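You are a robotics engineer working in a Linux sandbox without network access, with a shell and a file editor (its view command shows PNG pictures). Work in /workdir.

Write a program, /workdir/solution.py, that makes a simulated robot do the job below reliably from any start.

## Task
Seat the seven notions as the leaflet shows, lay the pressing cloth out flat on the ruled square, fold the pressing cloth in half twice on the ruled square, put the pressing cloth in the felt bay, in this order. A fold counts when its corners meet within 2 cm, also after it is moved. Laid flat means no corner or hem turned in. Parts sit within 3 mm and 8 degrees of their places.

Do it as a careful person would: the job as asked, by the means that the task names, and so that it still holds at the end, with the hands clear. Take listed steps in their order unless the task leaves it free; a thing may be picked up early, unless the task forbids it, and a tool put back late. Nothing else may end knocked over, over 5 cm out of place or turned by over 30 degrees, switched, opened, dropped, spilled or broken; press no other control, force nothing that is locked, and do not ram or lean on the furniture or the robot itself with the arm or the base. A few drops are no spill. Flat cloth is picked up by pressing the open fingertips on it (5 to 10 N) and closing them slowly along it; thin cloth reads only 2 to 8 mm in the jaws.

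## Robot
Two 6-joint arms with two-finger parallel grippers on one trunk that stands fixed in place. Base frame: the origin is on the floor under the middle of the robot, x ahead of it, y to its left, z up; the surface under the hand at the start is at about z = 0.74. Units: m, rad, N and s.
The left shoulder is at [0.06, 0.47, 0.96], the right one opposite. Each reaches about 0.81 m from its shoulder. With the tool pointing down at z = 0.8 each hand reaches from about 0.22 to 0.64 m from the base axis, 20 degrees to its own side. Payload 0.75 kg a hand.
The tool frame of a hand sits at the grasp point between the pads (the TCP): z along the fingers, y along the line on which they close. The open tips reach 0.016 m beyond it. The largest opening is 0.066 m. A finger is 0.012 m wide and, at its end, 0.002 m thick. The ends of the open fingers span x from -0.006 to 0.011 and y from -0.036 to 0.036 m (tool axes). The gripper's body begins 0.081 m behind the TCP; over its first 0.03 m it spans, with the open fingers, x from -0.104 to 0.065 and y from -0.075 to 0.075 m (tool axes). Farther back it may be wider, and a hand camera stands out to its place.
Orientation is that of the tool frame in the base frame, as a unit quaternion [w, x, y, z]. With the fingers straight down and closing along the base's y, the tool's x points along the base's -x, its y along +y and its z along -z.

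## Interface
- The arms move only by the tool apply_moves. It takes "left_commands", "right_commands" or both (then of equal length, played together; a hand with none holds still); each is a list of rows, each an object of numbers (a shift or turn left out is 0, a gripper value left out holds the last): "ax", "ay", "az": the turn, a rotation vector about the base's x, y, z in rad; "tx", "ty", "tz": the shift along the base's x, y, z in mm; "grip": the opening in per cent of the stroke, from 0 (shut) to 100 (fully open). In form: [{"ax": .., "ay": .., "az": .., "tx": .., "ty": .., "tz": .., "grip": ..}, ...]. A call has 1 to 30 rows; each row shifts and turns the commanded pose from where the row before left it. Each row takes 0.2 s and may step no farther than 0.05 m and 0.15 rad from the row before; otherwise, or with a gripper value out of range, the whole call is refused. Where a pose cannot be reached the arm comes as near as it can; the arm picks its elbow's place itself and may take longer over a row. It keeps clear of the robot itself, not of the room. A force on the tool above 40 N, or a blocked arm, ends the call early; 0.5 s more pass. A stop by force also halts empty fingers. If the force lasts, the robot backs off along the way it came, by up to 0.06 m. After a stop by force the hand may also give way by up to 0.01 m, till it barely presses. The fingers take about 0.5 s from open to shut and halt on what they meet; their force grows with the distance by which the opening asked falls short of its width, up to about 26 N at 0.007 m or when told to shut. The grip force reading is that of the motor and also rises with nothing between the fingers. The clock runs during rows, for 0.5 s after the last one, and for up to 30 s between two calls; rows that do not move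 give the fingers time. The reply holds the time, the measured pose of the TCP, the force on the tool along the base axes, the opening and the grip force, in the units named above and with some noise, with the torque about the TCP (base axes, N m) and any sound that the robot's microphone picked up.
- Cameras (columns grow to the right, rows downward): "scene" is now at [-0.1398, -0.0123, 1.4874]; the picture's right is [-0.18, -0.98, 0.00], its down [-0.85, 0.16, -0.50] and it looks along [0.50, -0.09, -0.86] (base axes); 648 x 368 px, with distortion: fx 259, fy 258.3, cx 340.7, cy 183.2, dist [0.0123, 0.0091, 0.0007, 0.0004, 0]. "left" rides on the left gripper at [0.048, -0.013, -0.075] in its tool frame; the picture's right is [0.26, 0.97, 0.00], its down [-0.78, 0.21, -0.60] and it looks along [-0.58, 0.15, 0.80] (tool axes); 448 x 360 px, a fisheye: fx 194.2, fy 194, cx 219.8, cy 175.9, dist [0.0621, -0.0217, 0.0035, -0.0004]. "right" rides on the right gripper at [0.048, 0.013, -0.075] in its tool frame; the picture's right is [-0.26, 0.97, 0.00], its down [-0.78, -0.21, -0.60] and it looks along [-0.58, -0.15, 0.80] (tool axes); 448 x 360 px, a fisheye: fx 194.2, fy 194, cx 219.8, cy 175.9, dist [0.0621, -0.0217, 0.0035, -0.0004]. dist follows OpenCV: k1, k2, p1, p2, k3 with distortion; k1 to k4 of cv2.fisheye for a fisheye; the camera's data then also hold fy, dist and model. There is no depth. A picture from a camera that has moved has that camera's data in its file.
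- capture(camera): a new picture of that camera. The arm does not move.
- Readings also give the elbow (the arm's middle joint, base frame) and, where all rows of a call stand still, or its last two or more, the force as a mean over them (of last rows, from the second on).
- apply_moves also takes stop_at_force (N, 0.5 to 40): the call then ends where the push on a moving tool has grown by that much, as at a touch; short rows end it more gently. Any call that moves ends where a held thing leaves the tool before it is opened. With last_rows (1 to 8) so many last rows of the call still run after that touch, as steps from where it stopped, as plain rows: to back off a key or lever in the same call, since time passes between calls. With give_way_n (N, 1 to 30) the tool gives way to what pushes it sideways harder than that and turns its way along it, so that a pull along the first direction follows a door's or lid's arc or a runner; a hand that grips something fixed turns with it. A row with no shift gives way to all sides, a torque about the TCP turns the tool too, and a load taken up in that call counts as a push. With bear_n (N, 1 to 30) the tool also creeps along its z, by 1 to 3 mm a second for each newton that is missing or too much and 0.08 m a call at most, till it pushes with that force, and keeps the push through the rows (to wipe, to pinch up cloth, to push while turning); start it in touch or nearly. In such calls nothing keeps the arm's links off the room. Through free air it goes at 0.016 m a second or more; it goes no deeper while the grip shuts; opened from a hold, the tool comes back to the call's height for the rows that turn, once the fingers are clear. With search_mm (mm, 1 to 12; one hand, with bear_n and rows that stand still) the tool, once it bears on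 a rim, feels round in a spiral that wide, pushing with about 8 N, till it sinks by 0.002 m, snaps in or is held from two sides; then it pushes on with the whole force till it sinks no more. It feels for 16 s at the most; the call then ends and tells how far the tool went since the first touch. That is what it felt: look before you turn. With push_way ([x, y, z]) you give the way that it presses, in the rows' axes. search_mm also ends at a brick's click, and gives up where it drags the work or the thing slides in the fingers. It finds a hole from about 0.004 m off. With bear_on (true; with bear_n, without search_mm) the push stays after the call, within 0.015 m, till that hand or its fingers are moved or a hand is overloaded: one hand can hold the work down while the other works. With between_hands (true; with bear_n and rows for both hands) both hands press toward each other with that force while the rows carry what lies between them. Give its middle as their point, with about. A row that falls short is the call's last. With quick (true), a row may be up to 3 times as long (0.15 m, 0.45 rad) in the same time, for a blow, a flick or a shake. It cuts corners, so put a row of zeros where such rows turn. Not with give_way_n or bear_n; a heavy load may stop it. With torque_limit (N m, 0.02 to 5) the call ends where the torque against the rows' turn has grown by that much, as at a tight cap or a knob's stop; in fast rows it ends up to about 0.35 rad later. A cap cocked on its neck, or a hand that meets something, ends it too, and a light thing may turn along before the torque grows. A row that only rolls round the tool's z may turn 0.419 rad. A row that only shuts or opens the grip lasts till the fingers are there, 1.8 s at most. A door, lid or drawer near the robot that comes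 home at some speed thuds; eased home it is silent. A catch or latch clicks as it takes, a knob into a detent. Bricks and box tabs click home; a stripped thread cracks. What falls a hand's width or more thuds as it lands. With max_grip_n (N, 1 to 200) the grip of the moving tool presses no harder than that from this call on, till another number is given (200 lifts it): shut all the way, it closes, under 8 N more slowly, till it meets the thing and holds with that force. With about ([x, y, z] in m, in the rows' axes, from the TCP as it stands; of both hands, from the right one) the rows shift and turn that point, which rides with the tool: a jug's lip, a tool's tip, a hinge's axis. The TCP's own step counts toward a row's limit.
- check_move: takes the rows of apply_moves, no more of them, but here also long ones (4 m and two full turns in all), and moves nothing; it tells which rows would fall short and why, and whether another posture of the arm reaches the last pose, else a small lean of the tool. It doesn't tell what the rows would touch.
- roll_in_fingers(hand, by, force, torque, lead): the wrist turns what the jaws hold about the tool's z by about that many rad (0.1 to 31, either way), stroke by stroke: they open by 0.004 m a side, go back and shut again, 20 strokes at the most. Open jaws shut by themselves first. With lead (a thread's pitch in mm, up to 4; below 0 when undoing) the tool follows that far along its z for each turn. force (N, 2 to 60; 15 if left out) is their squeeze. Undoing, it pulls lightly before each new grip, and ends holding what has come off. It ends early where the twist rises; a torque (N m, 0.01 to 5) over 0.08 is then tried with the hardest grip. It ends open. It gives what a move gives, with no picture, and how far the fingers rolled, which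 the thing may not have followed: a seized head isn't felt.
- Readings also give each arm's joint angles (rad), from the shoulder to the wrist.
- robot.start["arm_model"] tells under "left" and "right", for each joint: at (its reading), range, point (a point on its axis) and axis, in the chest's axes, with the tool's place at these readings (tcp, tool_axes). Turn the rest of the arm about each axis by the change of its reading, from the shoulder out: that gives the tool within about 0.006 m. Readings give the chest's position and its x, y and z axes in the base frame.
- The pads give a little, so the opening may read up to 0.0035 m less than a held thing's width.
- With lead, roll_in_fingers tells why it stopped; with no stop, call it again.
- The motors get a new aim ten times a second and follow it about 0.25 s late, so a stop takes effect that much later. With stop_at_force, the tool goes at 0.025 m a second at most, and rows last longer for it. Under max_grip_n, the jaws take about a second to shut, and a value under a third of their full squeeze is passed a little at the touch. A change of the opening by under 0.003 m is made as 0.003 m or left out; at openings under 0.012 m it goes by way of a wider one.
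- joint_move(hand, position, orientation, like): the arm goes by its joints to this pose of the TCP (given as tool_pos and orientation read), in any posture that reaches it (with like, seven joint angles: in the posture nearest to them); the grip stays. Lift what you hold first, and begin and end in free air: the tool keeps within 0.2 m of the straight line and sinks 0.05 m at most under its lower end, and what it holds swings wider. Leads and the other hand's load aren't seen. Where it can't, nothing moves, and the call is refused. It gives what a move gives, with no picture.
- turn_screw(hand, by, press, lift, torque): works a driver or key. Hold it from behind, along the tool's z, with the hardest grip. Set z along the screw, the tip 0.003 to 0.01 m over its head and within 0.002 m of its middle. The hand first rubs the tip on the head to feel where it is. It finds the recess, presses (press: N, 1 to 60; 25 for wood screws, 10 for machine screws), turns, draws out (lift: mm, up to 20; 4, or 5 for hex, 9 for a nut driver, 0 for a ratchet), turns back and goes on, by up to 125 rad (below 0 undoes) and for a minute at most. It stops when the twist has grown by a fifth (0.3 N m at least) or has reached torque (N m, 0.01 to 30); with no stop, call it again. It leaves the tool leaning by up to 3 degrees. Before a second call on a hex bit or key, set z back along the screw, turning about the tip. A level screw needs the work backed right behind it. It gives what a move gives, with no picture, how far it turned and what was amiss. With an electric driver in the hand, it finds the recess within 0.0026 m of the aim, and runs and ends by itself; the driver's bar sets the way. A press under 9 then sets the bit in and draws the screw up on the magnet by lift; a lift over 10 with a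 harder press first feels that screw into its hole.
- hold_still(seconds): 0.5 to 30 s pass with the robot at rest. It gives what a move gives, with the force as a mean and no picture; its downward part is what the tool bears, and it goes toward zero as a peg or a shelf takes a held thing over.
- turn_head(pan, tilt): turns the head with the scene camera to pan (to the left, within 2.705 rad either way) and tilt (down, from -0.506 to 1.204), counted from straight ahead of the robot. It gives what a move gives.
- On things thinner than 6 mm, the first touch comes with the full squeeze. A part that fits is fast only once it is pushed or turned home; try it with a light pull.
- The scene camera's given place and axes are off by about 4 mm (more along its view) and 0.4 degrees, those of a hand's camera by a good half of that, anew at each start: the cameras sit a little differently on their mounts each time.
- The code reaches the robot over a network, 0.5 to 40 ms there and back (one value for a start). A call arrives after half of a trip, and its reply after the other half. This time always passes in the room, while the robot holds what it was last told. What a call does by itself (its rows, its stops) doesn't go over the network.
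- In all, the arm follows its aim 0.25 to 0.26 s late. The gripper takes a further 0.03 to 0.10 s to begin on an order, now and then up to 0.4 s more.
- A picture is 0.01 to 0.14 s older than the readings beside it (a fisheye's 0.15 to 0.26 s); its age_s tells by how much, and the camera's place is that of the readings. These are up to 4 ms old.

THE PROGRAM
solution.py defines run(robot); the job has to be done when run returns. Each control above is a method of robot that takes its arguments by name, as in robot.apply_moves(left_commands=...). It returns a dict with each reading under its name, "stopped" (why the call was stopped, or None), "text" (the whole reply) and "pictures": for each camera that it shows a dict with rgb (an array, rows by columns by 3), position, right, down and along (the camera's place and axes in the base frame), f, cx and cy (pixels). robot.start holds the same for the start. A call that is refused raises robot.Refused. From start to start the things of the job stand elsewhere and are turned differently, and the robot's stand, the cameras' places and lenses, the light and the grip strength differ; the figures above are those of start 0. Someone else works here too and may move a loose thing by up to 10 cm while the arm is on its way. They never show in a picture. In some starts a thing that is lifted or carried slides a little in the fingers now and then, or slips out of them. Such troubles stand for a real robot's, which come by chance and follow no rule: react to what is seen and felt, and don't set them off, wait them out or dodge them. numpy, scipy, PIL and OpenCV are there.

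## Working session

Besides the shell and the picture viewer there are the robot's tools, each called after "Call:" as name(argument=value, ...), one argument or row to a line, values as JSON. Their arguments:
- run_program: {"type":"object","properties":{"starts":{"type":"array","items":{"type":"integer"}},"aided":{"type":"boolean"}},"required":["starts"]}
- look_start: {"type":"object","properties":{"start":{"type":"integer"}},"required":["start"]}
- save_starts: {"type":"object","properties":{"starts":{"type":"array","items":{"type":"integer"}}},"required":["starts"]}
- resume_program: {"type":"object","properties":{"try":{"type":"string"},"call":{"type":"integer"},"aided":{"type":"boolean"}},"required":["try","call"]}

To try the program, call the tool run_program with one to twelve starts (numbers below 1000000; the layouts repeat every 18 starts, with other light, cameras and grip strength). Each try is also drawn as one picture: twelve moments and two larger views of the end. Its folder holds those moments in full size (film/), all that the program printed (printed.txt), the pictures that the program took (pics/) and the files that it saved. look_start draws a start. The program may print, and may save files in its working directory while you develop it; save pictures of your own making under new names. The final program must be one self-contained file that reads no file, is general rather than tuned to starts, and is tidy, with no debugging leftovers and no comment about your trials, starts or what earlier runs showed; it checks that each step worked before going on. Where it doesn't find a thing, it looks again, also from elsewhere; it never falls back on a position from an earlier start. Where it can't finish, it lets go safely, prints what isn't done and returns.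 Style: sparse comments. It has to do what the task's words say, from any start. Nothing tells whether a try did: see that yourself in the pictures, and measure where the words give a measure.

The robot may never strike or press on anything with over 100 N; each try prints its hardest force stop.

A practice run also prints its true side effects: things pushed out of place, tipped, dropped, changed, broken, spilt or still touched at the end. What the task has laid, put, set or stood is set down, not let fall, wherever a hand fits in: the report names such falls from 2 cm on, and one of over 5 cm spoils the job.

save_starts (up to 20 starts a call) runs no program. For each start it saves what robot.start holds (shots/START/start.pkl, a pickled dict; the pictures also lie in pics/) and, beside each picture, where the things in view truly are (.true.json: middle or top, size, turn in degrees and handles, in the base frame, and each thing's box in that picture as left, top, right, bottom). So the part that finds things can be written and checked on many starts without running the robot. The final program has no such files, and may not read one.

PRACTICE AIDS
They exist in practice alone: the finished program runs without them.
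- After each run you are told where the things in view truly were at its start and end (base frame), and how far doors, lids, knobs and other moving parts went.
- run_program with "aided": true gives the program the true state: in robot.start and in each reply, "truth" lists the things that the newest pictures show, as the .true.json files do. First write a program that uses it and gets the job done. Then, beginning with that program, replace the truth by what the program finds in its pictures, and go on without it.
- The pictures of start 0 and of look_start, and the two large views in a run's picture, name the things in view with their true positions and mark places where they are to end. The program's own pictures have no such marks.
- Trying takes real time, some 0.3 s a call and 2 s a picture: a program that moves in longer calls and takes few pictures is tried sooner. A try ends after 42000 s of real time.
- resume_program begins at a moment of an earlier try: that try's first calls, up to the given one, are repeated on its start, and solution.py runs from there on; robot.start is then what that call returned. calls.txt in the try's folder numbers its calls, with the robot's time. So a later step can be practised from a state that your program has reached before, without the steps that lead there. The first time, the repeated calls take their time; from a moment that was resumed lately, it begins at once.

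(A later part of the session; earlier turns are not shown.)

Call:
run_program(
  starts=[65,62,69,66,144,145,146,147,148,149,150,151],
  aided=true,
)

```text
start 65: the program ran to its end; ended at 1254 s after 781 calls; force stops 0; side effects: none; picture: runs/202_start65/film.png
truly, at the start (base frame, m): blue cotton reel middle [0.467, 0.17, 0.764], turned -87.0 degrees; red cotton reel middle [0.444, 0.345, 0.764], turned 172.0 degrees; black cotton reel middle [0.424, 0.226, 0.764], turned -81.0 degrees; tailors thimble middle [0.491, 0.253, 0.755], turned -68.0 degrees; round tape measure middle [0.346, 0.371, 0.755], turned 33.0 degrees; little pincushion middle [0.397, 0.175, 0.763], turned 92.0 degrees; chalk pen middle [0.521, 0.198, 0.772], turned 148.0 degrees; pressing cloth middle [0.619, 0.341, 0.756], its own corners [[0.573, 0.446, 0.741], [0.56, 0.3, 0.74], [0.677, 0.287, 0.741], [0.689, 0.436, 0.741]], 30% lying open; ruled square top [0.5, -0.08, 0.74], turned -90.0 degrees; felt bay top [0.575, -0.415, 0.748], turned -90.0 degrees; pink notions tray middle [0.412, 0.264, 0.746], turned -87.0 degrees; wooden fitting tray middle [0.51, -0.415, 0.758], turned -90.0 degrees
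truly, at the end (base frame, m): blue cotton reel middle [0.418, -0.325, 0.768], turned -161.0 degrees; red cotton reel middle [0.418, -0.385, 0.768], turned 36.0 degrees; black cotton reel middle [0.418, -0.445, 0.768], turned -144.0 degrees; tailors thimble middle [0.418, -0.505, 0.759], turned -179.0 degrees; round tape measure middle [0.359, -0.335, 0.759], turned -88.0 degrees; little pincushion middle [0.36, -0.42, 0.767], turned 28.0 degrees; chalk pen middle [0.359, -0.499, 0.78], turned 48.0 degrees; pressing cloth middle [0.582, -0.425, 0.754], its own corners [[0.663, -0.384, 0.752], [0.653, -0.369, 0.749], [0.679, -0.38, 0.755], [0.679, -0.382, 0.754]], 28% lying open; ruled square top [0.5, -0.08, 0.74], turned -90.0 degrees; felt bay top [0.571, -0.415, 0.748], turned -90.0 degrees; wooden fitting tray middle [0.506, -0.415, 0.758], turned -90.0 degrees; pink notions tray middle [0.409, 0.261, 0.746], turned -89.0 degrees
505 seated 0.3 | 645 flat 0.99 | 668 f1 [5, 20] | 680 turn [5, 21] | 731 f2 [16] | 748 q [16] | 759 q [16] | 781 stowed [29]

start 62: the program ran to its end; ended at 959 s after 542 calls; force stops 0; side effects: none; picture: runs/202_start62/film.png
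truly, at the start (base frame, m): blue cotton reel middle [0.348, 0.258, 0.764], turned 149.0 degrees; red cotton reel middle [0.293, 0.188, 0.764], turned -59.0 degrees; black cotton reel middle [0.379, 0.058, 0.764], turned 38.0 degrees; tailors thimble middle [0.23, 0.088, 0.755], turned 109.0 degrees; round tape measure middle [0.383, 0.192, 0.755], turned -9.0 degrees; little pincushion middle [0.337, 0.126, 0.763], turned 24.0 degrees; chalk pen middle [0.23, 0.179, 0.776], turned 42.0 degrees; pressing cloth middle [0.52, 0.241, 0.756], its own corners [[0.473, 0.346, 0.741], [0.46, 0.2, 0.74], [0.578, 0.187, 0.741], [0.589, 0.336, 0.741]], 30% lying open; ruled square top [0.4, -0.18, 0.74], turned -90.0 degrees; felt bay top [0.475, -0.515, 0.748], turned -90.0 degrees; pink notions tray middle [0.312, 0.165, 0.746], turned -94.0 degrees; patched orange t-shirt middle [0.756, 0.221, 0.778], its own corners (two of the hem, then the upper outer ends) [[0.786, 0.198, 0.745], [0.728, 0.209, 0.745], [0.661, 0.188, 0.745], [0.806, 0.264, 0.745]], the middle of its top edge [0.721, 0.225, 0.804], 17% lying open; leaflet middle [0.74, -0.183, 0.873], turned -93.0 degrees; mending basket middle [0.745, 0.215, 0.767], turned -90.0 degrees
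truly, at the end (base frame, m): blue cotton reel middle [0.321, -0.424, 0.768], turned 72.0 degrees; red cotton reel middle [0.321, -0.484, 0.768], turned -176.0 degrees; black cotton reel middle [0.321, -0.544, 0.768], turned -82.0 degrees; tailors thimble middle [0.321, -0.603, 0.759], turned 112.0 degrees; round tape measure middle [0.262, -0.434, 0.759], turned -91.0 degrees; little pincushion middle [0.262, -0.519, 0.767], turned -62.0 degrees; chalk pen middle [0.23, 0.179, 0.776], turned 42.0 degrees; pressing cloth middle [0.52, 0.241, 0.756], its own corners [[0.473, 0.346, 0.741], [0.46, 0.2, 0.74], [0.578, 0.187, 0.741], [0.589, 0.336, 0.741]], 30% lying open; ruled square top [0.4, -0.18, 0.74], turned -90.0 degrees; felt bay top [0.474, -0.514, 0.748], turned -90.0 degrees; wooden fitting tray middle [0.409, -0.514, 0.758], turned -90.0 degrees; pink notions tray middle [0.312, 0.165, 0.746], turned -94.0 degrees

start 69: the program ran to its end; ended at 1243 s after 780 calls; force stops 0; side effects: none; picture: runs/202_start69/film.png
truly, at the start (base frame, m): blue cotton reel middle [0.278, 0.15, 0.764], turned 31.0 degrees; red cotton reel middle [0.398, 0.274, 0.764], turned 117.0 degrees; black cotton reel middle [0.455, 0.068, 0.76], turned 137.0 degrees; tailors thimble middle [0.401, 0.071, 0.755], turned 141.0 degrees; round tape measure middle [0.256, 0.274, 0.755], turned 7.0 degrees; little pincushion middle [0.371, 0.196, 0.763], turned 99.0 degrees; chalk pen middle [0.309, 0.085, 0.776], turned -94.0 degrees; pressing cloth middle [0.52, 0.241, 0.756], its own corners [[0.473, 0.346, 0.741], [0.46, 0.2, 0.74], [0.578, 0.187, 0.741], [0.589, 0.336, 0.741]], 30% lying open; ruled square top [0.4, -0.18, 0.74], turned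 -90.0 degrees; felt bay top [0.475, -0.515, 0.748], turned -90.0 degrees; pink notions tray middle [0.325, 0.165, 0.746], turned -90.0 degrees
truly, at the end (base frame, m): blue cotton reel middle [0.317, -0.425, 0.768], turned -27.0 degrees; red cotton reel middle [0.317, -0.485, 0.768], turned -19.0 degrees; black cotton reel middle [0.317, -0.545, 0.768], turned 23.0 degrees; tailors thimble middle [0.317, -0.606, 0.759], turned 29.0 degrees; round tape measure middle [0.258, -0.435, 0.759], turned -90.0 degrees; little pincushion middle [0.258, -0.52, 0.767], turned 8.0 degrees; chalk pen middle [0.258, -0.6, 0.78], turned 175.0 degrees; pressing cloth middle [0.471, -0.512, 0.751], its own corners [[0.549, -0.451, 0.749], [0.545, -0.459, 0.749], [0.554, -0.443, 0.75], [0.549, -0.434, 0.749]], 29% lying open; ruled square top [0.4, -0.18, 0.74], turned -90.0 degrees; felt bay top [0.47, -0.515, 0.748], turned -90.0 degrees; wooden fitting tray middle [0.405, -0.515, 0.758], turned -90.0 degrees; pink notions tray middle [0.322, 0.163, 0.746], turned -91.0 degrees; folded blue t-shirt middle [0.705, -0.57, 0.771], turned -89.0 degrees
506 seated 0.3 | 639 flat 0.96 | 662 f1 [2, 4] | 677 turn [2, 5] | 730 f2 [20] | 744 q [19] | 757 q [20] | 780 stowed [25]

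start 66: the program ran to its end; ended at 1181 s after 759 calls; force stops 0; side effects: none; picture: runs/202_start66/film.png
truly, at the start (base frame, m): blue cotton reel middle [0.375, 0.069, 0.764], turned -90.0 degrees; red cotton reel middle [0.365, 0.268, 0.764], turned -70.0 degrees; black cotton reel middle [0.375, 0.197, 0.764], turned -90.0 degrees; tailors thimble middle [0.325, 0.063, 0.755], turned -112.0 degrees; round tape measure middle [0.258, 0.258, 0.755], turned -13.0 degrees; little pincushion middle [0.294, 0.141, 0.763], turned 36.0 degrees; chalk pen middle [0.43, 0.063, 0.772], turned 117.0 degrees; pressing cloth middle [0.52, 0.241, 0.756], its own corners [[0.473, 0.346, 0.741], [0.46, 0.2, 0.74], [0.578, 0.187, 0.741], [0.589, 0.336, 0.741]], 30% lying open; ruled square top [0.4, -0.18, 0.74], turned -90.0 degrees; felt bay top [0.475, -0.515, 0.748], turned -90.0 degrees; pink notions tray middle [0.325, 0.165, 0.746], turned -90.0 degrees; patched orange t-shirt middle [0.756, 0.221, 0.778], its own corners (two of the hem, then the upper outer ends) [[0.786, 0.198, 0.745], [0.728, 0.209, 0.745], [0.661, 0.188, 0.745], [0.806, 0.264, 0.745]], the middle of its top edge [0.721, 0.225, 0.804], 17% lying open; mending basket middle [0.745, 0.215, 0.767], turned -90.0 degrees; leaflet middle [0.705, -0.216, 0.873], turned -88.0 degrees
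truly, at the end (base frame, m): blue cotton reel middle [0.32, -0.426, 0.768], turned -170.0 degrees; red cotton reel middle [0.32, -0.486, 0.768], turned 157.0 degrees; black cotton reel middle [0.32, -0.546, 0.768], turned 143.0 degrees; tailors thimble middle [0.321, -0.606, 0.759], turned 132.0 degrees; round tape measure middle [0.261, -0.436, 0.759], turned -89.0 degrees; little pincushion middle [0.262, -0.521, 0.767], turned -46.0 degrees; chalk pen middle [0.262, -0.601, 0.78], turned 12.0 degrees; pressing cloth middle [0.472, -0.499, 0.751], its own corners [[0.555, -0.432, 0.749], [0.552, -0.439, 0.749], [0.551, -0.441, 0.753], [0.556, -0.441, 0.752]], 27% lying open; ruled square top [0.4, -0.18, 0.74], turned -90.0 degrees; felt bay top [0.474, -0.516, 0.748], turned -90.0 degrees; wooden fitting tray middle [0.409, -0.516, 0.758], turned -90.0 degrees; pink notions tray middle [0.325, 0.165, 0.746], turned -90.0 degrees
504 seated 0.3 | 600 flat 0.99 | 623 f1 [9, 10] | 633 turn [8, 9] | 686 f2 [15] | 702 q [14] | 715 q [14] | 737 q [11] | 759 stowed [10]

start 144: the program ran to its end; ended at 1169 s after 735 calls; force stops 0; side effects: none; picture: runs/202_start144/film.png
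truly, at the start (base frame, m): blue cotton reel middle [0.363, 0.155, 0.764], turned 179.0 degrees; red cotton reel middle [0.37, 0.352, 0.764], turned -89.0 degrees; black cotton reel middle [0.392, 0.268, 0.764], turned 78.0 degrees; tailors thimble middle [0.297, 0.219, 0.755], turned 163.0 degrees; round tape measure middle [0.281, 0.357, 0.755], turned 74.0 degrees; little pincushion middle [0.293, 0.271, 0.763], turned -150.0 degrees; chalk pen middle [0.311, 0.174, 0.776], turned 47.0 degrees; pressing cloth middle [0.52, 0.341, 0.756], its own corners [[0.473, 0.446, 0.741], [0.46, 0.3, 0.74], [0.578, 0.287, 0.741], [0.589, 0.436, 0.741]], 30% lying open; ruled square top [0.4, -0.08, 0.74], turned -90.0 degrees; felt bay top [0.475, -0.415, 0.748], turned -90.0 degrees; pink notions tray middle [0.323, 0.255, 0.746], turned -89.0 degrees; patched orange t-shirt middle [0.756, 0.321, 0.778], its own corners (two of the hem, then the upper outer ends) [[0.786, 0.298, 0.745], [0.728, 0.309, 0.745], [0.661, 0.288, 0.745], [0.806, 0.364, 0.745]], the middle of its top edge [0.721, 0.325, 0.804], 17% lying open; mending basket middle [0.745, 0.315, 0.767], turned -90.0 degrees
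truly, at the end (base frame, m): blue cotton reel middle [0.319, -0.326, 0.768], turned 137.0 degrees; red cotton reel middle [0.319, -0.386, 0.768], turned -148.0 degrees; black cotton reel middle [0.319, -0.446, 0.768], turned 45.0 degrees; tailors thimble middle [0.319, -0.506, 0.759], turned 48.0 degrees; round tape measure middle [0.259, -0.337, 0.759], turned -92.0 degrees; little pincushion middle [0.261, -0.422, 0.767], turned 146.0 degrees; chalk pen middle [0.261, -0.502, 0.78], turned -36.0 degrees; pressing cloth middle [0.466, -0.407, 0.751], its own corners [[0.547, -0.332, 0.753], [0.543, -0.341, 0.749], [0.539, -0.344, 0.754], [0.541, -0.341, 0.753]], 27% lying open; ruled square top [0.4, -0.08, 0.74], turned -90.0 degrees; felt bay top [0.472, -0.416, 0.748], turned -90.0 degrees; wooden fitting tray middle [0.407, -0.416, 0.758], turned -90.0 degrees; pink notions tray middle [0.323, 0.255, 0.746], turned -89.0 degrees
511 seated 0.3 | 594 flat 0.99 | 617 f1 [3, 9] | 628 turn [4, 8] | 680 f2 [13] | 695 q [9] | 709 q [11] | 735 stowed [14]

start 145: the program ran to its end; ended at 1337 s after 834 calls; force stops 0; side effects: none; picture: runs/202_start145/film.png
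truly, at the start (base frame, m): blue cotton reel middle [0.292, 0.123, 0.764], turned 109.0 degrees; red cotton reel middle [0.392, 0.319, 0.764], turned -97.0 degrees; black cotton reel middle [0.354, 0.274, 0.764], turned 96.0 degrees; tailors thimble middle [0.338, 0.137, 0.755], turned -102.0 degrees; round tape measure middle [0.301, 0.314, 0.755], turned -97.0 degrees; little pincushion middle [0.29, 0.23, 0.763], turned -97.0 degrees; chalk pen middle [0.244, 0.203, 0.776], turned -31.0 degrees; pressing cloth middle [0.519, 0.291, 0.756], its own corners [[0.473, 0.396, 0.741], [0.46, 0.25, 0.74], [0.578, 0.237, 0.741], [0.589, 0.386, 0.741]], 30% lying open; ruled square top [0.4, -0.13, 0.74], turned -90.0 degrees; felt bay top [0.475, -0.465, 0.748], turned -90.0 degrees; pink notions tray middle [0.33, 0.23, 0.746], turned -97.0 degrees; leaflet middle [0.694, -0.098, 0.873], turned -96.0 degrees; patched orange t-shirt middle [0.756, 0.271, 0.778], its own corners (two of the hem, then the upper outer ends) [[0.786, 0.248, 0.745], [0.728, 0.259, 0.745], [0.661, 0.239, 0.745], [0.806, 0.314, 0.745]], the middle of its top edge [0.721, 0.275, 0.804], 17% lying open
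truly, at the end (base frame, m): blue cotton reel middle [0.32, -0.375, 0.768], turned 31.0 degrees; red cotton reel middle [0.32, -0.435, 0.768], turned -170.0 degrees; black cotton reel middle [0.32, -0.496, 0.768], turned -35.0 degrees; tailors thimble middle [0.32, -0.556, 0.759], turned 142.0 degrees; round tape measure middle [0.261, -0.386, 0.759], turned -88.0 degrees; little pincushion middle [0.262, -0.471, 0.767], turned 154.0 degrees; chalk pen middle [0.262, -0.55, 0.78], turned -120.0 degrees; pressing cloth middle [0.387, -0.132, 0.747], its own corners [[0.45, -0.328, 0.746], [0.46, -0.029, 0.746], [0.37, 0.039, 0.742], [0.325, -0.175, 0.745]], 51% lying open; ruled square top [0.4, -0.13, 0.74], turned -90.0 degrees; felt bay top [0.473, -0.465, 0.748], turned -90.0 degrees; wooden fitting tray middle [0.408, -0.465, 0.758], turned -90.0 degrees; pink notions tray middle [0.33, 0.23, 0.746], turned -97.0 degrees
504 seated 0.3 | 676 flat NO 0.96 | 748 flat NO [92] | 791 hang NO [95] | 830 hang NO 0.51

start 146: the program ran to its end; ended at 1312 s after 795 calls; force stops 0; side effects: none; picture: runs/202_start146/film.png
truly, at the start (base frame, m): blue cotton reel middle [0.504, 0.128, 0.76], turned -159.0 degrees; red cotton reel middle [0.417, 0.139, 0.764], turned 53.0 degrees; black cotton reel middle [0.287, 0.176, 0.764], turned 87.0 degrees; tailors thimble middle [0.336, 0.159, 0.755], turned -97.0 degrees; round tape measure middle [0.391, 0.29, 0.755], turned 160.0 degrees; little pincushion middle [0.298, 0.286, 0.763], turned 33.0 degrees; chalk pen middle [0.301, 0.13, 0.776], turned -168.0 degrees; pressing cloth middle [0.57, 0.291, 0.756], its own corners [[0.523, 0.396, 0.741], [0.51, 0.25, 0.74], [0.628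, 0.237, 0.741], [0.639, 0.386, 0.741]], 30% lying open; ruled square top [0.45, -0.13, 0.74], turned -90.0 degrees; felt bay top [0.525, -0.465, 0.748], turned -90.0 degrees; pink notions tray middle [0.362, 0.234, 0.746], turned -92.0 degrees; wooden fitting tray middle [0.46, -0.465, 0.758], turned -90.0 degrees
truly, at the end (base frame, m): blue cotton reel middle [0.367, -0.376, 0.768], turned 147.0 degrees; red cotton reel middle [0.367, -0.436, 0.768], turned -68.0 degrees; black cotton reel middle [0.367, -0.496, 0.768], turned -11.0 degrees; tailors thimble middle [0.368, -0.555, 0.759], turned 96.0 degrees; round tape measure middle [0.308, -0.387, 0.759], turned -89.0 degrees; little pincushion middle [0.308, -0.471, 0.767], turned -51.0 degrees; chalk pen middle [0.309, -0.551, 0.78], turned 107.0 degrees; pressing cloth middle [0.493, -0.128, 0.745], its own corners [[0.321, -0.234, 0.753], [0.569, -0.257, 0.741], [0.57, -0.019, 0.759], [0.408, -0.005, 0.749]], 71% lying open; ruled square top [0.45, -0.13, 0.74], turned -90.0 degrees; felt bay top [0.521, -0.466, 0.748], turned -90.0 degrees; wooden fitting tray middle [0.456, -0.466, 0.758], turned -90.0 degrees; pink notions tray middle [0.362, 0.234, 0.746], turned -92.0 degrees
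491 seated 0.3 | 627 flat NO 0.83 | 682 hang NO 0.75 | 745 flat NO 0.66 | 791 hang NO 0.71

start 147: the program ran to its end; ended at 1368 s after 842 calls; force stops 0; side effects: none; picture: runs/202_start147/film.png
truly, at the start (base frame, m): blue cotton reel middle [0.334, 0.115, 0.764], turned -46.0 degrees; red cotton reel middle [0.315, 0.236, 0.764], turned -20.0 degrees; black cotton reel middle [0.345, 0.179, 0.764], turned -22.0 degrees; tailors thimble middle [0.392, 0.263, 0.755], turned -48.0 degrees; round tape measure middle [0.455, 0.065, 0.751], turned -150.0 degrees; little pincushion middle [0.266, 0.125, 0.763], turned 104.0 degrees; chalk pen middle [0.252, 0.062, 0.776], turned -48.0 degrees; pressing cloth middle [0.52, 0.241, 0.756], its own corners [[0.473, 0.346, 0.741], [0.46, 0.2, 0.74], [0.578, 0.187, 0.741], [0.589, 0.336, 0.741]], 30% lying open; ruled square top [0.4, -0.18, 0.74], turned -90.0 degrees; felt bay top [0.475, -0.515, 0.748], turned -90.0 degrees; pink notions tray middle [0.312, 0.165, 0.746], turned -90.0 degrees; leaflet middle [0.701, -0.163, 0.873], turned -93.0 degrees
truly, at the end (base frame, m): blue cotton reel middle [0.316, -0.426, 0.768], turned -117.0 degrees; red cotton reel middle [0.317, -0.486, 0.768], turned -151.0 degrees; black cotton reel middle [0.318, -0.546, 0.768], turned -145.0 degrees; tailors thimble middle [0.318, -0.607, 0.759], turned 148.0 degrees; round tape measure middle [0.257, -0.437, 0.759], turned -89.0 degrees; little pincushion middle [0.258, -0.521, 0.767], turned 36.0 degrees; chalk pen middle [0.259, -0.602, 0.78], turned -153.0 degrees; pressing cloth middle [0.376, -0.224, 0.749], its own corners [[0.341, -0.245, 0.741], [0.338, -0.238, 0.74], [0.435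, -0.358, 0.741], [0.457, -0.347, 0.745]], 30% lying open; ruled square top [0.4, -0.18, 0.74], turned -90.0 degrees; felt bay top [0.47, -0.515, 0.748], turned -90.0 degrees; wooden fitting tray middle [0.405, -0.515, 0.758], turned -90.0 degrees; pink notions tray middle [0.308, 0.16, 0.746], turned -90.0 degrees; leaflet middle [0.733, -0.152, 0.873], turned -87.0 degrees; folded blue t-shirt middle [0.705, -0.57, 0.771], turned -89.0 degrees; folded blue t-shirt middle [0.715, -0.566, 0.75], turned -91.0 degrees
468 seated 0.3 | 578 flat 0.96 | 601 f1 [1, 12] | 615 turn [1, 11] | 627 f2 NO [1, 11] | 681 f2 NO [67] | 735 hang NO [53] | 766 hang NO [59] | 838 hang NO [7, 24]

start 148: the program ran to its end; ended at 990 s after 571 calls; force stops 0; side effects: none; picture: runs/202_start148/film.png
truly, at the start (base frame, m): blue cotton reel middle [0.434, 0.161, 0.764], turned 82.0 degrees; red cotton reel middle [0.382, 0.104, 0.764], turned 111.0 degrees; black cotton reel middle [0.446, 0.226, 0.764], turned 150.0 degrees; tailors thimble middle [0.295, 0.111, 0.755], turned 57.0 degrees; round tape measure middle [0.352, 0.318, 0.755], turned 94.0 degrees; little pincushion middle [0.322, 0.226, 0.763], turned 37.0 degrees; chalk pen middle [0.349, 0.177, 0.776], turned -177.0 degrees; pressing cloth middle [0.57, 0.291, 0.756], its own corners [[0.523, 0.396, 0.741], [0.51, 0.25, 0.74], [0.628, 0.237, 0.741], [0.639, 0.386, 0.741]], 30% lying open; ruled square top [0.45, -0.13, 0.74], turned -90.0 degrees; felt bay top [0.525, -0.465, 0.748], turned -90.0 degrees; pink notions tray middle [0.375, 0.215, 0.746], turned -90.0 degrees
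truly, at the end (base frame, m): blue cotton reel middle [0.369, -0.375, 0.768], turned 17.0 degrees; red cotton reel middle [0.369, -0.435, 0.768], turned -6.0 degrees; black cotton reel middle [0.37, -0.495, 0.768], turned 23.0 degrees; tailors thimble middle [0.33, -0.006, 0.749], turned 50.0 degrees; round tape measure middle [0.352, 0.316, 0.755], turned 94.0 degrees; little pincushion middle [0.323, 0.224, 0.763], turned 38.0 degrees; chalk pen middle [0.351, 0.175, 0.776], turned -176.0 degrees; pressing cloth middle [0.57, 0.291, 0.756], its own corners [[0.523, 0.396, 0.741], [0.51, 0.25, 0.74], [0.628, 0.237, 0.741], [0.639, 0.386, 0.741]], 30% lying open; ruled square top [0.45, -0.13, 0.74], turned -90.0 degrees; felt bay top [0.523, -0.464, 0.748], turned -90.0 degrees; wooden fitting tray middle [0.458, -0.465, 0.758], turned -90.0 degrees; pink notions tray middle [0.377, 0.214, 0.746], turned -89.0 degrees

start 149: the program ran to its end; ended at 944 s after 701 calls; force stops 0; side effects: none; picture: runs/202_start149/film.png
truly, at the start (base frame, m): blue cotton reel middle [0.321, 0.177, 0.764], turned 115.0 degrees; red cotton reel middle [0.451, 0.204, 0.76], turned -140.0 degrees; black cotton reel middle [0.345, 0.337, 0.764], turned -41.0 degrees; tailors thimble middle [0.394, 0.25, 0.755], turned -153.0 degrees; round tape measure middle [0.272, 0.31, 0.755], turned -87.0 degrees; little pincushion middle [0.252, 0.217, 0.763], turned -31.0 degrees; chalk pen middle [0.322, 0.26, 0.776], turned -27.0 degrees; pressing cloth middle [0.519, 0.341, 0.756], its own corners [[0.473, 0.446, 0.741], [0.46, 0.3, 0.74], [0.577, 0.287, 0.741], [0.589, 0.436, 0.741]], 30% lying open; ruled square top [0.4, -0.08, 0.74], turned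 -90.0 degrees; felt bay top [0.475, -0.415, 0.748], turned -90.0 degrees; pink notions tray middle [0.316, 0.232, 0.746], turned -87.0 degrees; leaflet middle [0.694, -0.035, 0.873], turned -84.0 degrees; wooden fitting tray middle [0.41, -0.415, 0.758], turned -90.0 degrees
truly, at the end (base frame, m): blue cotton reel middle [0.317, -0.325, 0.768], turned 65.0 degrees; red cotton reel middle [0.317, -0.385, 0.768], turned 95.0 degrees; black cotton reel middle [0.317, -0.444, 0.768], turned -100.0 degrees; tailors thimble middle [0.317, -0.505, 0.759], turned 84.0 degrees; round tape measure middle [0.258, -0.335, 0.759], turned -90.0 degrees; little pincushion middle [0.258, -0.419, 0.767], turned -87.0 degrees; chalk pen middle [0.249, -0.509, 0.794], turned -83.0 degrees; pressing cloth middle [0.519, 0.341, 0.756], its own corners [[0.473, 0.446, 0.741], [0.46, 0.3, 0.74], [0.577, 0.287, 0.741], [0.589, 0.436, 0.741]], 30% lying open; ruled square top [0.4, -0.08, 0.74], turned -90.0 degrees; felt bay top [0.47, -0.415, 0.748], turned -90.0 degrees; wooden fitting tray middle [0.405, -0.415, 0.758], turned -90.0 degrees; pink notions tray middle [0.316, 0.232, 0.746], turned -87.0 degrees

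start 150: the program ran to its end; ended at 1257 s after 776 calls; force stops 0; side effects: none; picture: runs/202_start150/film.png
truly, at the start (base frame, m): blue cotton reel middle [0.438, 0.187, 0.76], turned -99.0 degrees; red cotton reel middle [0.347, 0.37, 0.764], turned 47.0 degrees; black cotton reel middle [0.375, 0.297, 0.764], turned -90.0 degrees; tailors thimble middle [0.299, 0.167, 0.755], turned -105.0 degrees; round tape measure middle [0.279, 0.324, 0.755], turned -69.0 degrees; little pincushion middle [0.313, 0.25, 0.763], turned -54.0 degrees; chalk pen middle [0.242, 0.157, 0.776], turned -7.0 degrees; pressing cloth middle [0.52, 0.341, 0.756], its own corners [[0.473, 0.446, 0.741], [0.46, 0.3, 0.74], [0.578, 0.287, 0.741], [0.589, 0.436, 0.741]], 30% lying open; ruled square top [0.4, -0.08, 0.74], turned -90.0 degrees; felt bay top [0.475, -0.415, 0.748], turned -90.0 degrees; pink notions tray middle [0.325, 0.265, 0.746], turned -90.0 degrees; leaflet middle [0.717, -0.079, 0.873], turned -84.0 degrees; wooden fitting tray middle [0.41, -0.415, 0.758], turned -90.0 degrees
truly, at the end (base frame, m): blue cotton reel middle [0.32, -0.325, 0.768], turned -158.0 degrees; red cotton reel middle [0.32, -0.385, 0.768], turned 10.0 degrees; black cotton reel middle [0.32, -0.445, 0.768], turned -135.0 degrees; tailors thimble middle [0.32, -0.505, 0.759], turned 127.0 degrees; round tape measure middle [0.261, -0.334, 0.759], turned -89.0 degrees; little pincushion middle [0.261, -0.42, 0.767], turned -123.0 degrees; chalk pen middle [0.262, -0.5, 0.78], turned -71.0 degrees; pressing cloth middle [0.479, -0.406, 0.751], its own corners [[0.562, -0.341, 0.749], [0.557, -0.346, 0.749], [0.563, -0.358, 0.764], [0.561, -0.35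, 0.756]], 28% lying open; ruled square top [0.4, -0.08, 0.74], turned -90.0 degrees; felt bay top [0.474, -0.415, 0.748], turned -90.0 degrees; wooden fitting tray middle [0.409, -0.415, 0.758], turned -90.0 degrees; pink notions tray middle [0.325, 0.265, 0.746], turned -90.0 degrees
480 seated 0.3 | 573 flat 1.0 | 596 f1 [9, 14] | 607 turn [7, 14] | 660 f2 [23] | 678 q [19] | 692 q [18] | 703 q [18] | 729 q [17] | 751 q [15] | 776 stowed [22]

start 151: the program ran to its end; ended at 1206 s after 739 calls; force stops 0; side effects: none; picture: runs/202_start151/film.png
truly, at the start (base frame, m): blue cotton reel middle [0.395, 0.175, 0.764], turned -127.0 degrees; red cotton reel middle [0.454, 0.154, 0.76], turned 123.0 degrees; black cotton reel middle [0.283, 0.157, 0.764], turned -37.0 degrees; tailors thimble middle [0.269, 0.211, 0.755], turned -139.0 degrees; round tape measure middle [0.269, 0.373, 0.755], turned -46.0 degrees; little pincushion middle [0.379, 0.358, 0.763], turned 43.0 degrees; chalk pen middle [0.339, 0.217, 0.776], turned 12.0 degrees; pressing cloth middle [0.52, 0.341, 0.756], its own corners [[0.473, 0.446, 0.741], [0.46, 0.3, 0.74], [0.578, 0.287, 0.741], [0.589, 0.436, 0.741]], 30% lying open; ruled square top [0.4, -0.08, 0.74], turned -90.0 degrees; felt bay top [0.475, -0.415, 0.748], turned -90.0 degrees; pink notions tray middle [0.325, 0.265, 0.746], turned -90.0 degrees; leaflet middle [0.746, -0.087, 0.873], turned -104.0 degrees
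truly, at the end (base frame, m): blue cotton reel middle [0.32, -0.324, 0.768], turned 175.0 degrees; red cotton reel middle [0.319, -0.384, 0.768], turned -6.0 degrees; black cotton reel middle [0.319, -0.444, 0.768], turned -151.0 degrees; tailors thimble middle [0.319, -0.504, 0.759], turned 110.0 degrees; round tape measure middle [0.261, -0.334, 0.759], turned -89.0 degrees; little pincushion middle [0.261, -0.419, 0.767], turned -48.0 degrees; chalk pen middle [0.261, -0.499, 0.78], turned -75.0 degrees; pressing cloth middle [0.479, -0.419, 0.753], its own corners [[0.555, -0.347, 0.754], [0.551, -0.35, 0.749], [0.559, -0.361, 0.754], [0.56, -0.351, 0.754]], 26% lying open; ruled square top [0.4, -0.08, 0.74], turned -90.0 degrees; felt bay top [0.473, -0.414, 0.748], turned -90.0 degrees; wooden fitting tray middle [0.408, -0.414, 0.758], turned -90.0 degrees; pink notions tray middle [0.325, 0.265, 0.746], turned -90.0 degrees; folded blue t-shirt middle [0.705, -0.47, 0.771], turned -89.0 degrees
463 seated 0.3 | 598 flat 0.98 | 621 f1 [3, 14] | 633 turn [3, 14] | 685 f2 [12] | 701 q [9] | 714 q [10] | 739 stowed [14]
```

```bash
cd /workdir; for s in 62 148 149; do echo "== $s"; cat runs/202_start$s/log.txt | tail -12 | cut -c1-220; done; cat src/f_notions.py
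```

```text
== 62
541 put_down None [65.8, 66.1]
Not done: seating the notions, folding the cloth and stowing it (the chalk pen could not be seated).
== 148
570 put_down None [65.8, 66.0]
Not done: seating the notions, folding the cloth and stowing it (the thimble could not be seated).
== 149
   [call 611 stop] None ["right hand out of reach, approached as far as the arm can: row 1 (row 1: the arm would meet the robot's body; short by 0.009 m and 0.017 rad)"]
   [call 614 stop] None ["right hand out of reach, approached as far as the arm can: row 1 (row 1: the arm would meet the robot's body; short by 0.007 m and 0.017 rad)"]
   [call 617 stop] None ["right hand out of reach, approached as far as the arm can: row 1 (row 1: the arm would meet the robot's body; short by 0.01 m and 0.035 rad)"]
   [call 620 stop] None ["right hand out of reach, approached as far as the arm can: row 1 (row 1: the arm would meet the robot's body; short by 0.01 m and 0.035 rad)"]
   [call 623 stop] None ["right hand out of reach, approached as far as the arm can: row 1 (row 1: the arm would meet the robot's body; short by 0.01 m and 0.035 rad)"]
   [call 626 stop] None ["right hand out of reach, approached as far as the arm can: row 1 (row 1: the arm would meet the robot's body; short by 0.01 m and 0.035 rad)"]
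   [call 627 stop] None ["right hand out of reach, approached as far as the arm can: row 1 (row 1: the arm would meet the robot's body; short by 0.009 m and 0.017 rad)"]
   [call 630 stop] None ["right hand out of reach, approached as far as the arm can: row 1 (row 1: the arm would meet the robot's body; short by 0.007 m and 0.017 rad)"]
   [call 631 stop] None ["right hand out of reach, approached as far as the arm can: row 1 (row 1: the arm can't take that pose from this posture; short by 0.006 m and 0.0 rad)"]
   [call 632 stop] None ["right hand out of reach, approached as far as the arm can: row 1 (row 1: the arm can't take that pose from this posture; short by 0.016 m and 0.017 ra"]
700 put_down None [66.0, 65.6]
Not done: seating the notions, folding the cloth and stowing it (the chalk pen could not be seated).
OVERHEAD = 0.835
PITCHES = (0, -0.15, 0.15, -0.3, 0.3, -0.45, 0.45, -0.6)
# Places and yaws from the middle of the ruled square.
LOOKOUTS = {"left": [(-0.07, 0.32, 0.2, -0.2), (-0.07, 0.44, 0.2, -0.2), (0.02, 0.27, 0.2, -0.3), (-0.12, 0.44, 0.16, -1.5),
                     (-0.12, 0.32, 0.16, -1.3), (-0.08, 0.17, 0.2, -0.6), (0.04, 0.24, 0.16, -0.3), (-0.12, 0.26, 0.16, 0.9),
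                     (0.0, 0.46, 0.17, 0.0)],
            "right": [(-0.08, -0.3, 0.19, 0.0), (-0.1, -0.25, 0.2, -0.5), (-0.08, -0.38, 0.2, 0.5), (-0.02, -0.3, 0.24, 0.0),
                      (-0.12, -0.2, 0.17, 1.4), (-0.08, -0.1, 0.2, 0.3), (-0.08, 0.03, 0.2, 0.6), (0.03, -0.08, 0.2, 0.4)]}


def tray_solids(tray, notions):
    """The tray's walls and the things that stand on its board."""
    x, y = BAY_SIZE / 2
    walls = [([-x - 0.007, -y - 0.007], [-x, y + 0.007]), ([x, -y - 0.007], [x + 0.007, y + 0.007]),
             ([-x, -y - 0.007], [x, -y]), ([-x, y], [x, y + 0.007])]
    solids = [Solid(tray, BAY + np.r_[low, -BOARD], BAY + np.r_[high, 0.028]) for low, high in walls]
    for notion in notions:
        empty = (notion.radius + 0.005 if notion.ringed else 0.006, notion.entry)
        solids.append(post(tray(notion.seat), *((notion.radius + 0.003, notion.height) if notion.seated else empty)))
    return solids


def loose(notions):
    return [notion for notion in notions if not notion.seated and notion.pose is not None]


def obstacles(rig, notions, but):
    others = [notion for notion in notions if notion is not but]
    return surroundings(rig) + [notion.solid() for notion in loose(others)] + tray_solids(rig.tray, others)


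def clear_look(rig, arm):
    view = look_on_mat(rig, arm)
    view.clear = in_clear(view)
    return view


def rise_to(arm, z):
    return arm.pose.shifted(UP * max(0, z - tip_of(arm)[2]))


def lookouts(rig, arm, near=None):
    """Takes the hand to its lookouts one by one, those first that are near a given place."""
    rig.make_way(arm)
    poses = [arm.over(rig.mat([x, y, z]), yaw) for x, y, z, yaw in LOOKOUTS[arm.name]]
    for pose in poses if near is None else sorted(poses, key=lambda pose: length((pose.p - near)[:2])):
        rig.go(arm, [rise_to(arm, OVERHEAD), pose], within=0.02)
        yield


def floor_plan(rig):
    """Where loose notions may stand."""
    plan = Plan((0.18, rig.mat.p[0] + 0.2), rig.mat.p[1] + np.array([-0.52, 0.62]), 0.0015, TABLE + 0.003)
    plan.points[(np.abs(rig.tray.local(plan.points)[..., :2]) < [0.18, 0.125]).all(-1), 2] = rig.tray.p[2]
    plan.points[(np.abs(rig.mat.local(plan.points)[..., :2]) < [0.18, 0.17]).all(-1) & (plan.points[..., 2] < TABLE + BOARD), 2] = TABLE
    return plan


def identify(notions, views, plan):
    """Places those notions anew that were not known or whose old place these views show; False if some are missing."""
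    sought = [notion for notion in notions if not notion.seated and (notion.pose is None or any(map(notion.in_sight, views)))]
    taken = [notion for notion in notions if notion not in sought]

    def place(notion, colour, least):
        poses = [pose for rating, pose in sightings(notion, views, plan, 10 + 8 * len(views))
                 if rating * 0.5 ** sum(length(pose.p - p) < 0.015 for p in notion.missed_at) > least
                 and all(length((pose.p - other.pose.p)[:2]) > 0.8 * (other.radius + notion.radius) for other in taken)
                 and (not notion.thread or thread_colour(views, pose.p) == colour)]
        notion.pose = poses[0] if poses else None
        taken.extend([notion] * bool(poses))

    for notion in sorted(sought, key=lambda notion: -notion.radius):
        place(notion, notion.thread, 0.21 if len(views) < 8 else 0.12)
    reels = [notion for notion in sought if notion.thread and notion.pose is None]
    if len(reels) == 1 and len(views) > 4:
        place(reels[0], None, 0.35)
    return len(taken) == len(notions)


def find_notions(rig, notions, near=None):
    """Looks from more and more places while loose notions are missing."""
    views, plan = [], floor_plan(rig)
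    for arm in rig.arms[::-1 if near is not None and near[1] < rig.mat.p[1] + 0.18 else 1]:
        rig.let_go([arm], OPENING, 1)
        for _ in lookouts(rig, arm, near):
            views.append(clear_look(rig, arm))
            if len(views) >= 2 + (near is None) and identify(notions, views, plan):
                return


def spot(notion, view, within=0.02):
    """The notion's pose if the view shows it standing about where it was."""
    x, y, z = notion.pose.p
    plan = Plan((x - 0.04 - within, x + 0.04 + within), (y - 0.04 - within, y + 0.04 + within), 0.001, z)
    for _, pose in sightings(notion, [view], plan, 3):
        if length(pose.p - notion.pose.p) < within:
            return pose
    fits = [notion.fit(view, view.clear, notion.pose.shifted(UP * z), [0.003, 0.003, 0.002, 0, 0, 0], [8, 5, 3, 2]) for z in (0, -0.005, 0.005)]
    return next((fit.pose for fit in fits if fit.shown > 0.7 and fit.share > 0.65), None)


def holding(hold, foot, yaw):
    """The hand's pose that stands what it holds at this place."""
    return Pose(foot, turn(UP * yaw)) * hold.inverse()


def ways(arm, hold, foot, width, solids):
    """The yaws at which the hand fits in at this place, each after its cost, the easiest first."""
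    options = []
    for swing in np.radians(np.arange(-150, 151, 10)):
        pose = holding(hold, foot, arm.outward(foot) + swing)
        room = clearance(pose, width, solids) if arm.reaches(pose) else 0
        if room > 0:
            options.append((0.1 * swing ** 2 + 3 * max(0, 1 - room / 0.012) ** 2, arm.outward(foot) + swing))
    return sorted(options)


def plan_pick(arm, notion, goal, solids, twist=None):
    """The easiest hold and yaw for taking the notion so that it can be stood at the goal, turned by the twist."""
    options = []
    for pitch in PITCHES:
        R = tool_axes(0.0, [pitch, 0])
        hold = Pose(UP * notion.waist - R @ [0, 0, TIP - (notion.waist - notion.tips) / np.cos(pitch)], R).inverse()
        puts = ways(arm, hold, goal, 2 * notion.radius + 0.01, solids)
        takes = ways(arm, hold, notion.pose.p, 2 * notion.radius + 0.014, solids) if puts else []
        options += [(a + b + 3 * abs(pitch), hold, take) for (a, take), (b, put) in itertools.product(takes, puts)
                    if twist is None or abs(wrap(put - take - twist)) < 0.09]
        if any(cost < 0.3 + 3 * abs(pitch) for cost, _, _ in options):
            break
    return min(options, key=lambda option: option[0])[1:] if options else None


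def holds(arm, notion):
    return 1.45 * notion.radius - 0.002 < arm.width < 2 * notion.radius + 0.003


def check_hold(arm, notion, view):
    """Measures how the notion sits between the fingers; False if it is not there."""
    if not holds(arm, notion):
        return False
    hand, clear = view.pose * view.mount.inverse(), np.ones_like(view.clear)
    fit = notion.fit(view, clear, hand * notion.hold, [0.002, 0.0005, 0.002, 0.002, notion.height / 2, 0], [5, 3, 2, 2])
    if fit.share < 0.7:
        fits = [notion.fit(view, clear, hand * notion.hold * Pose([x, 0, z], turn([0, tilt, 0])), [0.004, 0.0005, 0.004, 0.002, 0.1, 0], [8, 5, 3, 2])
                for x, z, tilt in lattice([-0.004, 0, 0.004], [0.005, 0, -0.005, -0.01], [-0.2, 0, 0.2])]
        fits = [other for other in fits if abs((hand.local(other.pose(UP * notion.waist)) - notion.hold(UP * notion.waist))[0]) < 0.007]
        fit = max([fit] + fits, key=lambda other: other.share + 0.18 * (other is fit))
    if fit.share > 0.5:
        notion.hold = hand.inverse() * fit.pose
    notion.pose = hand * notion.hold
    return True


def approach(rig, arm, notion, choose):
    """Takes the open hand to just over the notion while looking at it; gives the hold and yaw, or None."""
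    height, last = OVERHEAD - notion.pose.p[2], None
    for _ in range(6):
        way = choose()
        if way is None:
            return None
        goal = holding(way[0], notion.pose.p, way[1])
        near = last is not None and length(last.p - goal.p) < 0.005 and length(last.twist_to(goal)[3:]) < 0.2
        if near and height < notion.height + 0.011:
            return way
        if near:
            height = notion.height + 0.01
            rig.go(arm, goal.shifted(UP * (height - notion.tips)), 0.015, min(2 * notion.radius + 0.022, OPENING), 0.002)
        else:
            height = OVERHEAD - notion.pose.p[2]
            rig.go(arm, [rise_to(arm, OVERHEAD), goal.shifted(UP * (height - notion.tips))], width=OPENING, within=0.006)
        view, last = clear_look(rig, arm), goal
        seen = spot(notion, view)
        if seen is None:
            notion.missed_at.append(notion.pose.p)
            return None
        notion.pose = Pose(at_height(seen.p, notion.pose.p[2]), seen.R)
        if notion.cue is yellow and notion.tab is None:
            notion.tab = tab_bearing(view, seen)
    return None


def pick_up(rig, arm, notion, choose):
    rig.make_way(arm)
    way = approach(rig, arm, notion, choose)
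    if way is None:
        return False
    hold, yaw = way
    pose, opening = holding(hold, notion.pose.p, yaw), min(2 * notion.radius + 0.014, OPENING)
    if rig.move({arm: [pose.shifted(UP * (notion.height - notion.tips + 0.006)), pose]}, 0.007, {arm: opening}):
        rig.settle({arm: pose}, 0.0018, 3)
        rig.grip({arm: 2 * notion.radius - 0.003}, 4)
        rig.grip({arm: 0.0}, 2)
        notion.hold = arm.pose.inverse() * Pose(notion.pose.p, turn(UP * yaw))
        notion.hold.p[1] = 0
        notion.tab = None if notion.tab is None else notion.tab - yaw
        rig.move({arm: arm.pose.shifted(UP * 0.015)}, 0.008)
        if check_hold(arm, notion, clear_look(rig, arm)):
            return True
    rig.let_go([arm], opening)
    return False


def carry(rig, arm, notion, goal, solids):
    """Takes the held notion to above the goal, no higher than what lies between asks for."""
    points = np.concatenate([hand_points(arm.width), notion.hold(notion.points)])
    for level in np.arange(max((goal * notion.hold).p[2], TABLE + 0.022), 0.84, 0.01):
        route = [pose.shifted(UP * max(0, level - (pose * notion.hold).p[2])) for pose in (arm.pose, goal)]
        if all(solid.gap(arm.between(*route, t)(points)) > 0.02 for t in np.linspace(0, 1, 25) for solid in solids if solid is not PLATFORM):
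            break
    return rig.go(arm, route, 0.022, within=0.004) and holds(arm, notion)


def release(rig, arm, notion):
    rig.grip({arm: arm.width + 0.003}, 3)
    rig.let_go([arm], 2 * notion.radius + 0.009, 2)
    rig.move({arm: [arm.pose.shifted(UP * (notion.height - notion.tips + 0.004)), rise_to(arm, OVERHEAD)]}, 0.012)


def relay_place(rig, solids):
    """A free crossing of the ruling that both hands reach."""
    aim = np.array([max(0.31, rig.mat.p[0] - 0.15), min(0.0, rig.mat.p[1] + 0.15), TABLE])
    return min(rig.mat(lattice(*np.outer(MAT, np.arange(-3, 4) / 8), [0])),
               key=lambda p: length(p - aim) + 5 * max(0, 0.06 - min(solid.gap(p[None] + UP * 0.01) for solid in solids)))


def stand_at_relay(rig, arm, notion, solids):
    place = relay_place(rig, solids)
    for _ in range(3):
        options = ways(arm, notion.hold, place, arm.width + 0.012, solids)
        yaw = options[0][1] if options else arm.outward(place)
        if not (carry(rig, arm, notion, holding(notion.hold, place + UP * 0.01, yaw), solids) and check_hold(arm, notion, clear_look(rig, arm))):
            return False
        if notion.pose.R[2, 2] > 0.97:
            break
    rig.go(arm, holding(notion.hold, place + UP * 0.006, yaw), 0.01, within=0.003)
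    rig.move({arm: holding(notion.hold, place - UP * 0.0005, yaw)}, 0.003)
    release(rig, arm, notion)
    notion.pose = Pose(place, np.eye(3))
    return True


def hand_over(rig, arm, notion, notions):
    """Stands the notion on the ruled square, where the right hand takes it best."""
    solids = obstacles(rig, notions, notion)
    return (pick_up(rig, arm, notion, lambda: plan_pick(arm, notion, relay_place(rig, solids), solids))
            and stand_at_relay(rig, arm, notion, solids))


def look_at_tray(rig, notions, held=None):
    """The view of the right camera with the tray's pose in it, which also checks what the hand holds."""
    view = clear_look(rig, rig.right)
    if held and not check_hold(rig.right, held, view):
        return view, None
    hidden = [held.pose(held.points)] if held else []
    hidden += [notion.pose(notion.points) for notion in notions if notion.seated]
    tray = see_tray(view, rig.tray, hidden)
    if tray is not None:
        rig.tray = flat_pose(0, 0, bearing(tray.R[:, 0]), TABLE + BOARD)
        rig.tray.p[:2] = (tray([-0.12, 0, 0]) - rig.tray([-0.12, 0, 0]))[:2]
        for notion in notions:
            if notion.seated:
                notion.pose = rig.tray * Pose(notion.seat, np.eye(3))
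    return view, tray


def find_tray(rig, notions):
    if rig.right.width < 0.002:
        rig.let_go([rig.right], OPENING, 1)
    if not any(look_at_tray(rig, notions)[1] for _ in lookouts(rig, rig.right)):
        raise Failed("the fitting tray was not found")


def off_seat(rig, notion, notions):
    """Where the held notion's foot is from its seat and how much it tilts, with the seat's place; None if unseen."""
    tray = look_at_tray(rig, notions, notion)[1]
    if tray is None:
        return None
    seat = tray(notion.seat)
    return notion.pose.p - seat, length(np.cross(notion.pose.R[:, 2], tray.R[:, 2])), seat


def line_up(rig, notion, notions, yaw, aim):
    """Brings the held notion to this offset from its seat and gives the seat's place; None if that is not near."""
    for _ in range(4):
        seen = off_seat(rig, notion, notions)
        if seen is None or length((seen[0] - aim)[:2]) > 0.015:
            return None
        off, tilt, seat = seen
        if length((off - aim)[:2]) < 0.002 and abs((off - aim)[2]) < 0.004 and tilt < 0.05:
            break
        rig.go(rig.right, holding(notion.hold, seat + aim, yaw), 0.008, within=0.0012)
    return seat


def insert(rig, notion, notions, yaw):
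    """Lowers the notion onto its seat; where it catches on the way in, it is tried a little aside."""
    arm = rig.right
    for aside in [np.zeros(3)] * 2 + list(0.0015 * heading(np.array([0, 2, 1, 3]) * np.pi / 2)):
        seat = line_up(rig, notion, notions, yaw, aside + UP * (notion.entry + 0.007))
        if seat is None:
            return False
        rig.move({arm: [holding(notion.hold, seat + aside + UP * (notion.entry + z), yaw) for z in (0.003, -0.005)]}, 0.0025)
        seen = off_seat(rig, notion, notions)
        if seen is None:
            return False
        off, tilt, seat = seen
        if off[2] < notion.entry - 0.0025 and length(off[:2]) < 0.0035 and tilt < (0.17 if notion.ringed else 0.09):
            tips = (tip_of(arm) - notion.pose.p)[2]
            low = max(0.0015, notion.ringed * (notion.entry + 0.002 - tips))
            if off[2] > low + 0.001:
                rig.move({arm: arm.pose.shifted(UP * (low - off[2]))}, 0.004)
            return True
        rig.move({arm: arm.pose.shifted(UP * (notion.entry + 0.007 - off[2]))}, 0.005)
    return False


def sits_home(rig, notion, notions):
    notion.seated, notion.pose = True, rig.tray * Pose(notion.seat, np.eye(3))
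    view, tray = look_at_tray(rig, notions)
    home = (tray or rig.tray) * Pose(notion.seat, np.eye(3))
    fit = notion.fit(view, view.clear, home, [0.002, 0.002, 0.0003, 0.02, 0.02, 0], [5, 3, 2, 2], notion.ringed * (notion.entry + 0.003) - 0.001)
    off = home.local(fit.pose(UP * notion.height / 2)) - UP * notion.height / 2
    tilt = length(np.cross(fit.pose.R[:, 2], home.R[:, 2]))
    notion.seated = fit.share > 0.4 and length(off[:2]) < 0.0045 and off[2] < 0.006 and tilt < 0.14
    return notion.seated


def plan_seating(rig, notion, solids):
    """The tape measure's tab is to face the tray's front, as on the leaflet."""
    twist = None if notion.tab is None else bearing(-rig.tray.R[:, 0]) - notion.tab
    return plan_pick(rig.right, notion, rig.tray(notion.seat), solids, twist)


def seat_notion(rig, notion, notions):
    arm, solids = rig.right, obstacles(rig, notions, notion)
    if not pick_up(rig, arm, notion, lambda: plan_seating(rig, notion, solids)):
        return False
    for _ in range(3):
        seat, solids = rig.tray(notion.seat), obstacles(rig, notions, notion)
        options = ways(arm, notion.hold, seat, arm.width + 0.009, solids)
        if not options:
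            return False
        yaw = options[0][1]
        if notion.tab is not None:
            wanted = bearing(-rig.tray.R[:, 0]) - notion.tab
            yaw = wanted if any(abs(wrap(wanted - option[1])) < 0.18 for option in options) else yaw
        above = holding(notion.hold, seat + UP * (notion.entry + 0.008), yaw)
        if not carry(rig, arm, notion, above, solids + [Solid(rig.tray, [-0.18, -0.125, -BOARD], [0.18, 0.125, 0.03])]):
            return False
        if insert(rig, notion, notions, yaw):
            release(rig, arm, notion)
            return sits_home(rig, notion, notions)
        if not holds(arm, notion) or length(rig.tray(notion.seat) - seat) < 0.01:
            return False
    return False


def seat_notions(rig):
    notions = the_notions()
    find_tray(rig, notions)
    for notion in notions:
        near, relayed = None, False
        for _ in range(10):
            if notion.pose is None:
                find_notions(rig, notions, near)
            if notion.pose is None:
                break
            notion.tab = None
            arm = rig.right if length(rig.right.lean_to_reach(notion.pose.p + UP * 0.03)) == 0 else rig.left
            if relayed or (arm is rig.right and notion.cue is not yellow and plan_seating(rig, notion, obstacles(rig, notions, notion))):
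                arm, relayed = rig.right, False
                if seat_notion(rig, notion, notions):
                    break
            else:
                relayed = hand_over(rig, arm, notion, notions)
            if not relayed and notion.hold is not None and holds(arm, notion):
                relayed = stand_at_relay(rig, arm, notion, obstacles(rig, notions, notion))
            if not relayed:
                near, notion.pose = arm.pose.p, None
            if arm is rig.right and not relayed:
                find_tray(rig, notions)
        if not notion.seated:
            raise Failed(f"the {notion.name} could not be seated")
    return notions


def make_room(rig, notions):
    """Notes where the two trays stand, and moves the cloth's place aside if one is on the ruled square."""
    left = pink_tray_edge(survey(rig).view, rig.mat)
    right = rig.mat.local(rig.tray(lattice([-0.18, 0.18], [0.125], [0])))[:, 1].max()
    rig.fixtures = tray_solids(rig.tray, notions) + [Solid(rig.mat, [-0.22, left, 0], [0.05, left + 0.26, 0.013])]
    rig.free, middle = (right + 0.01, left - 0.008), (left + right) / 2
    rig.cloth_y = np.clip(np.clip(0, min(right + 0.18, middle), max(left - 0.175, middle)), -0.02, 0.035)
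```

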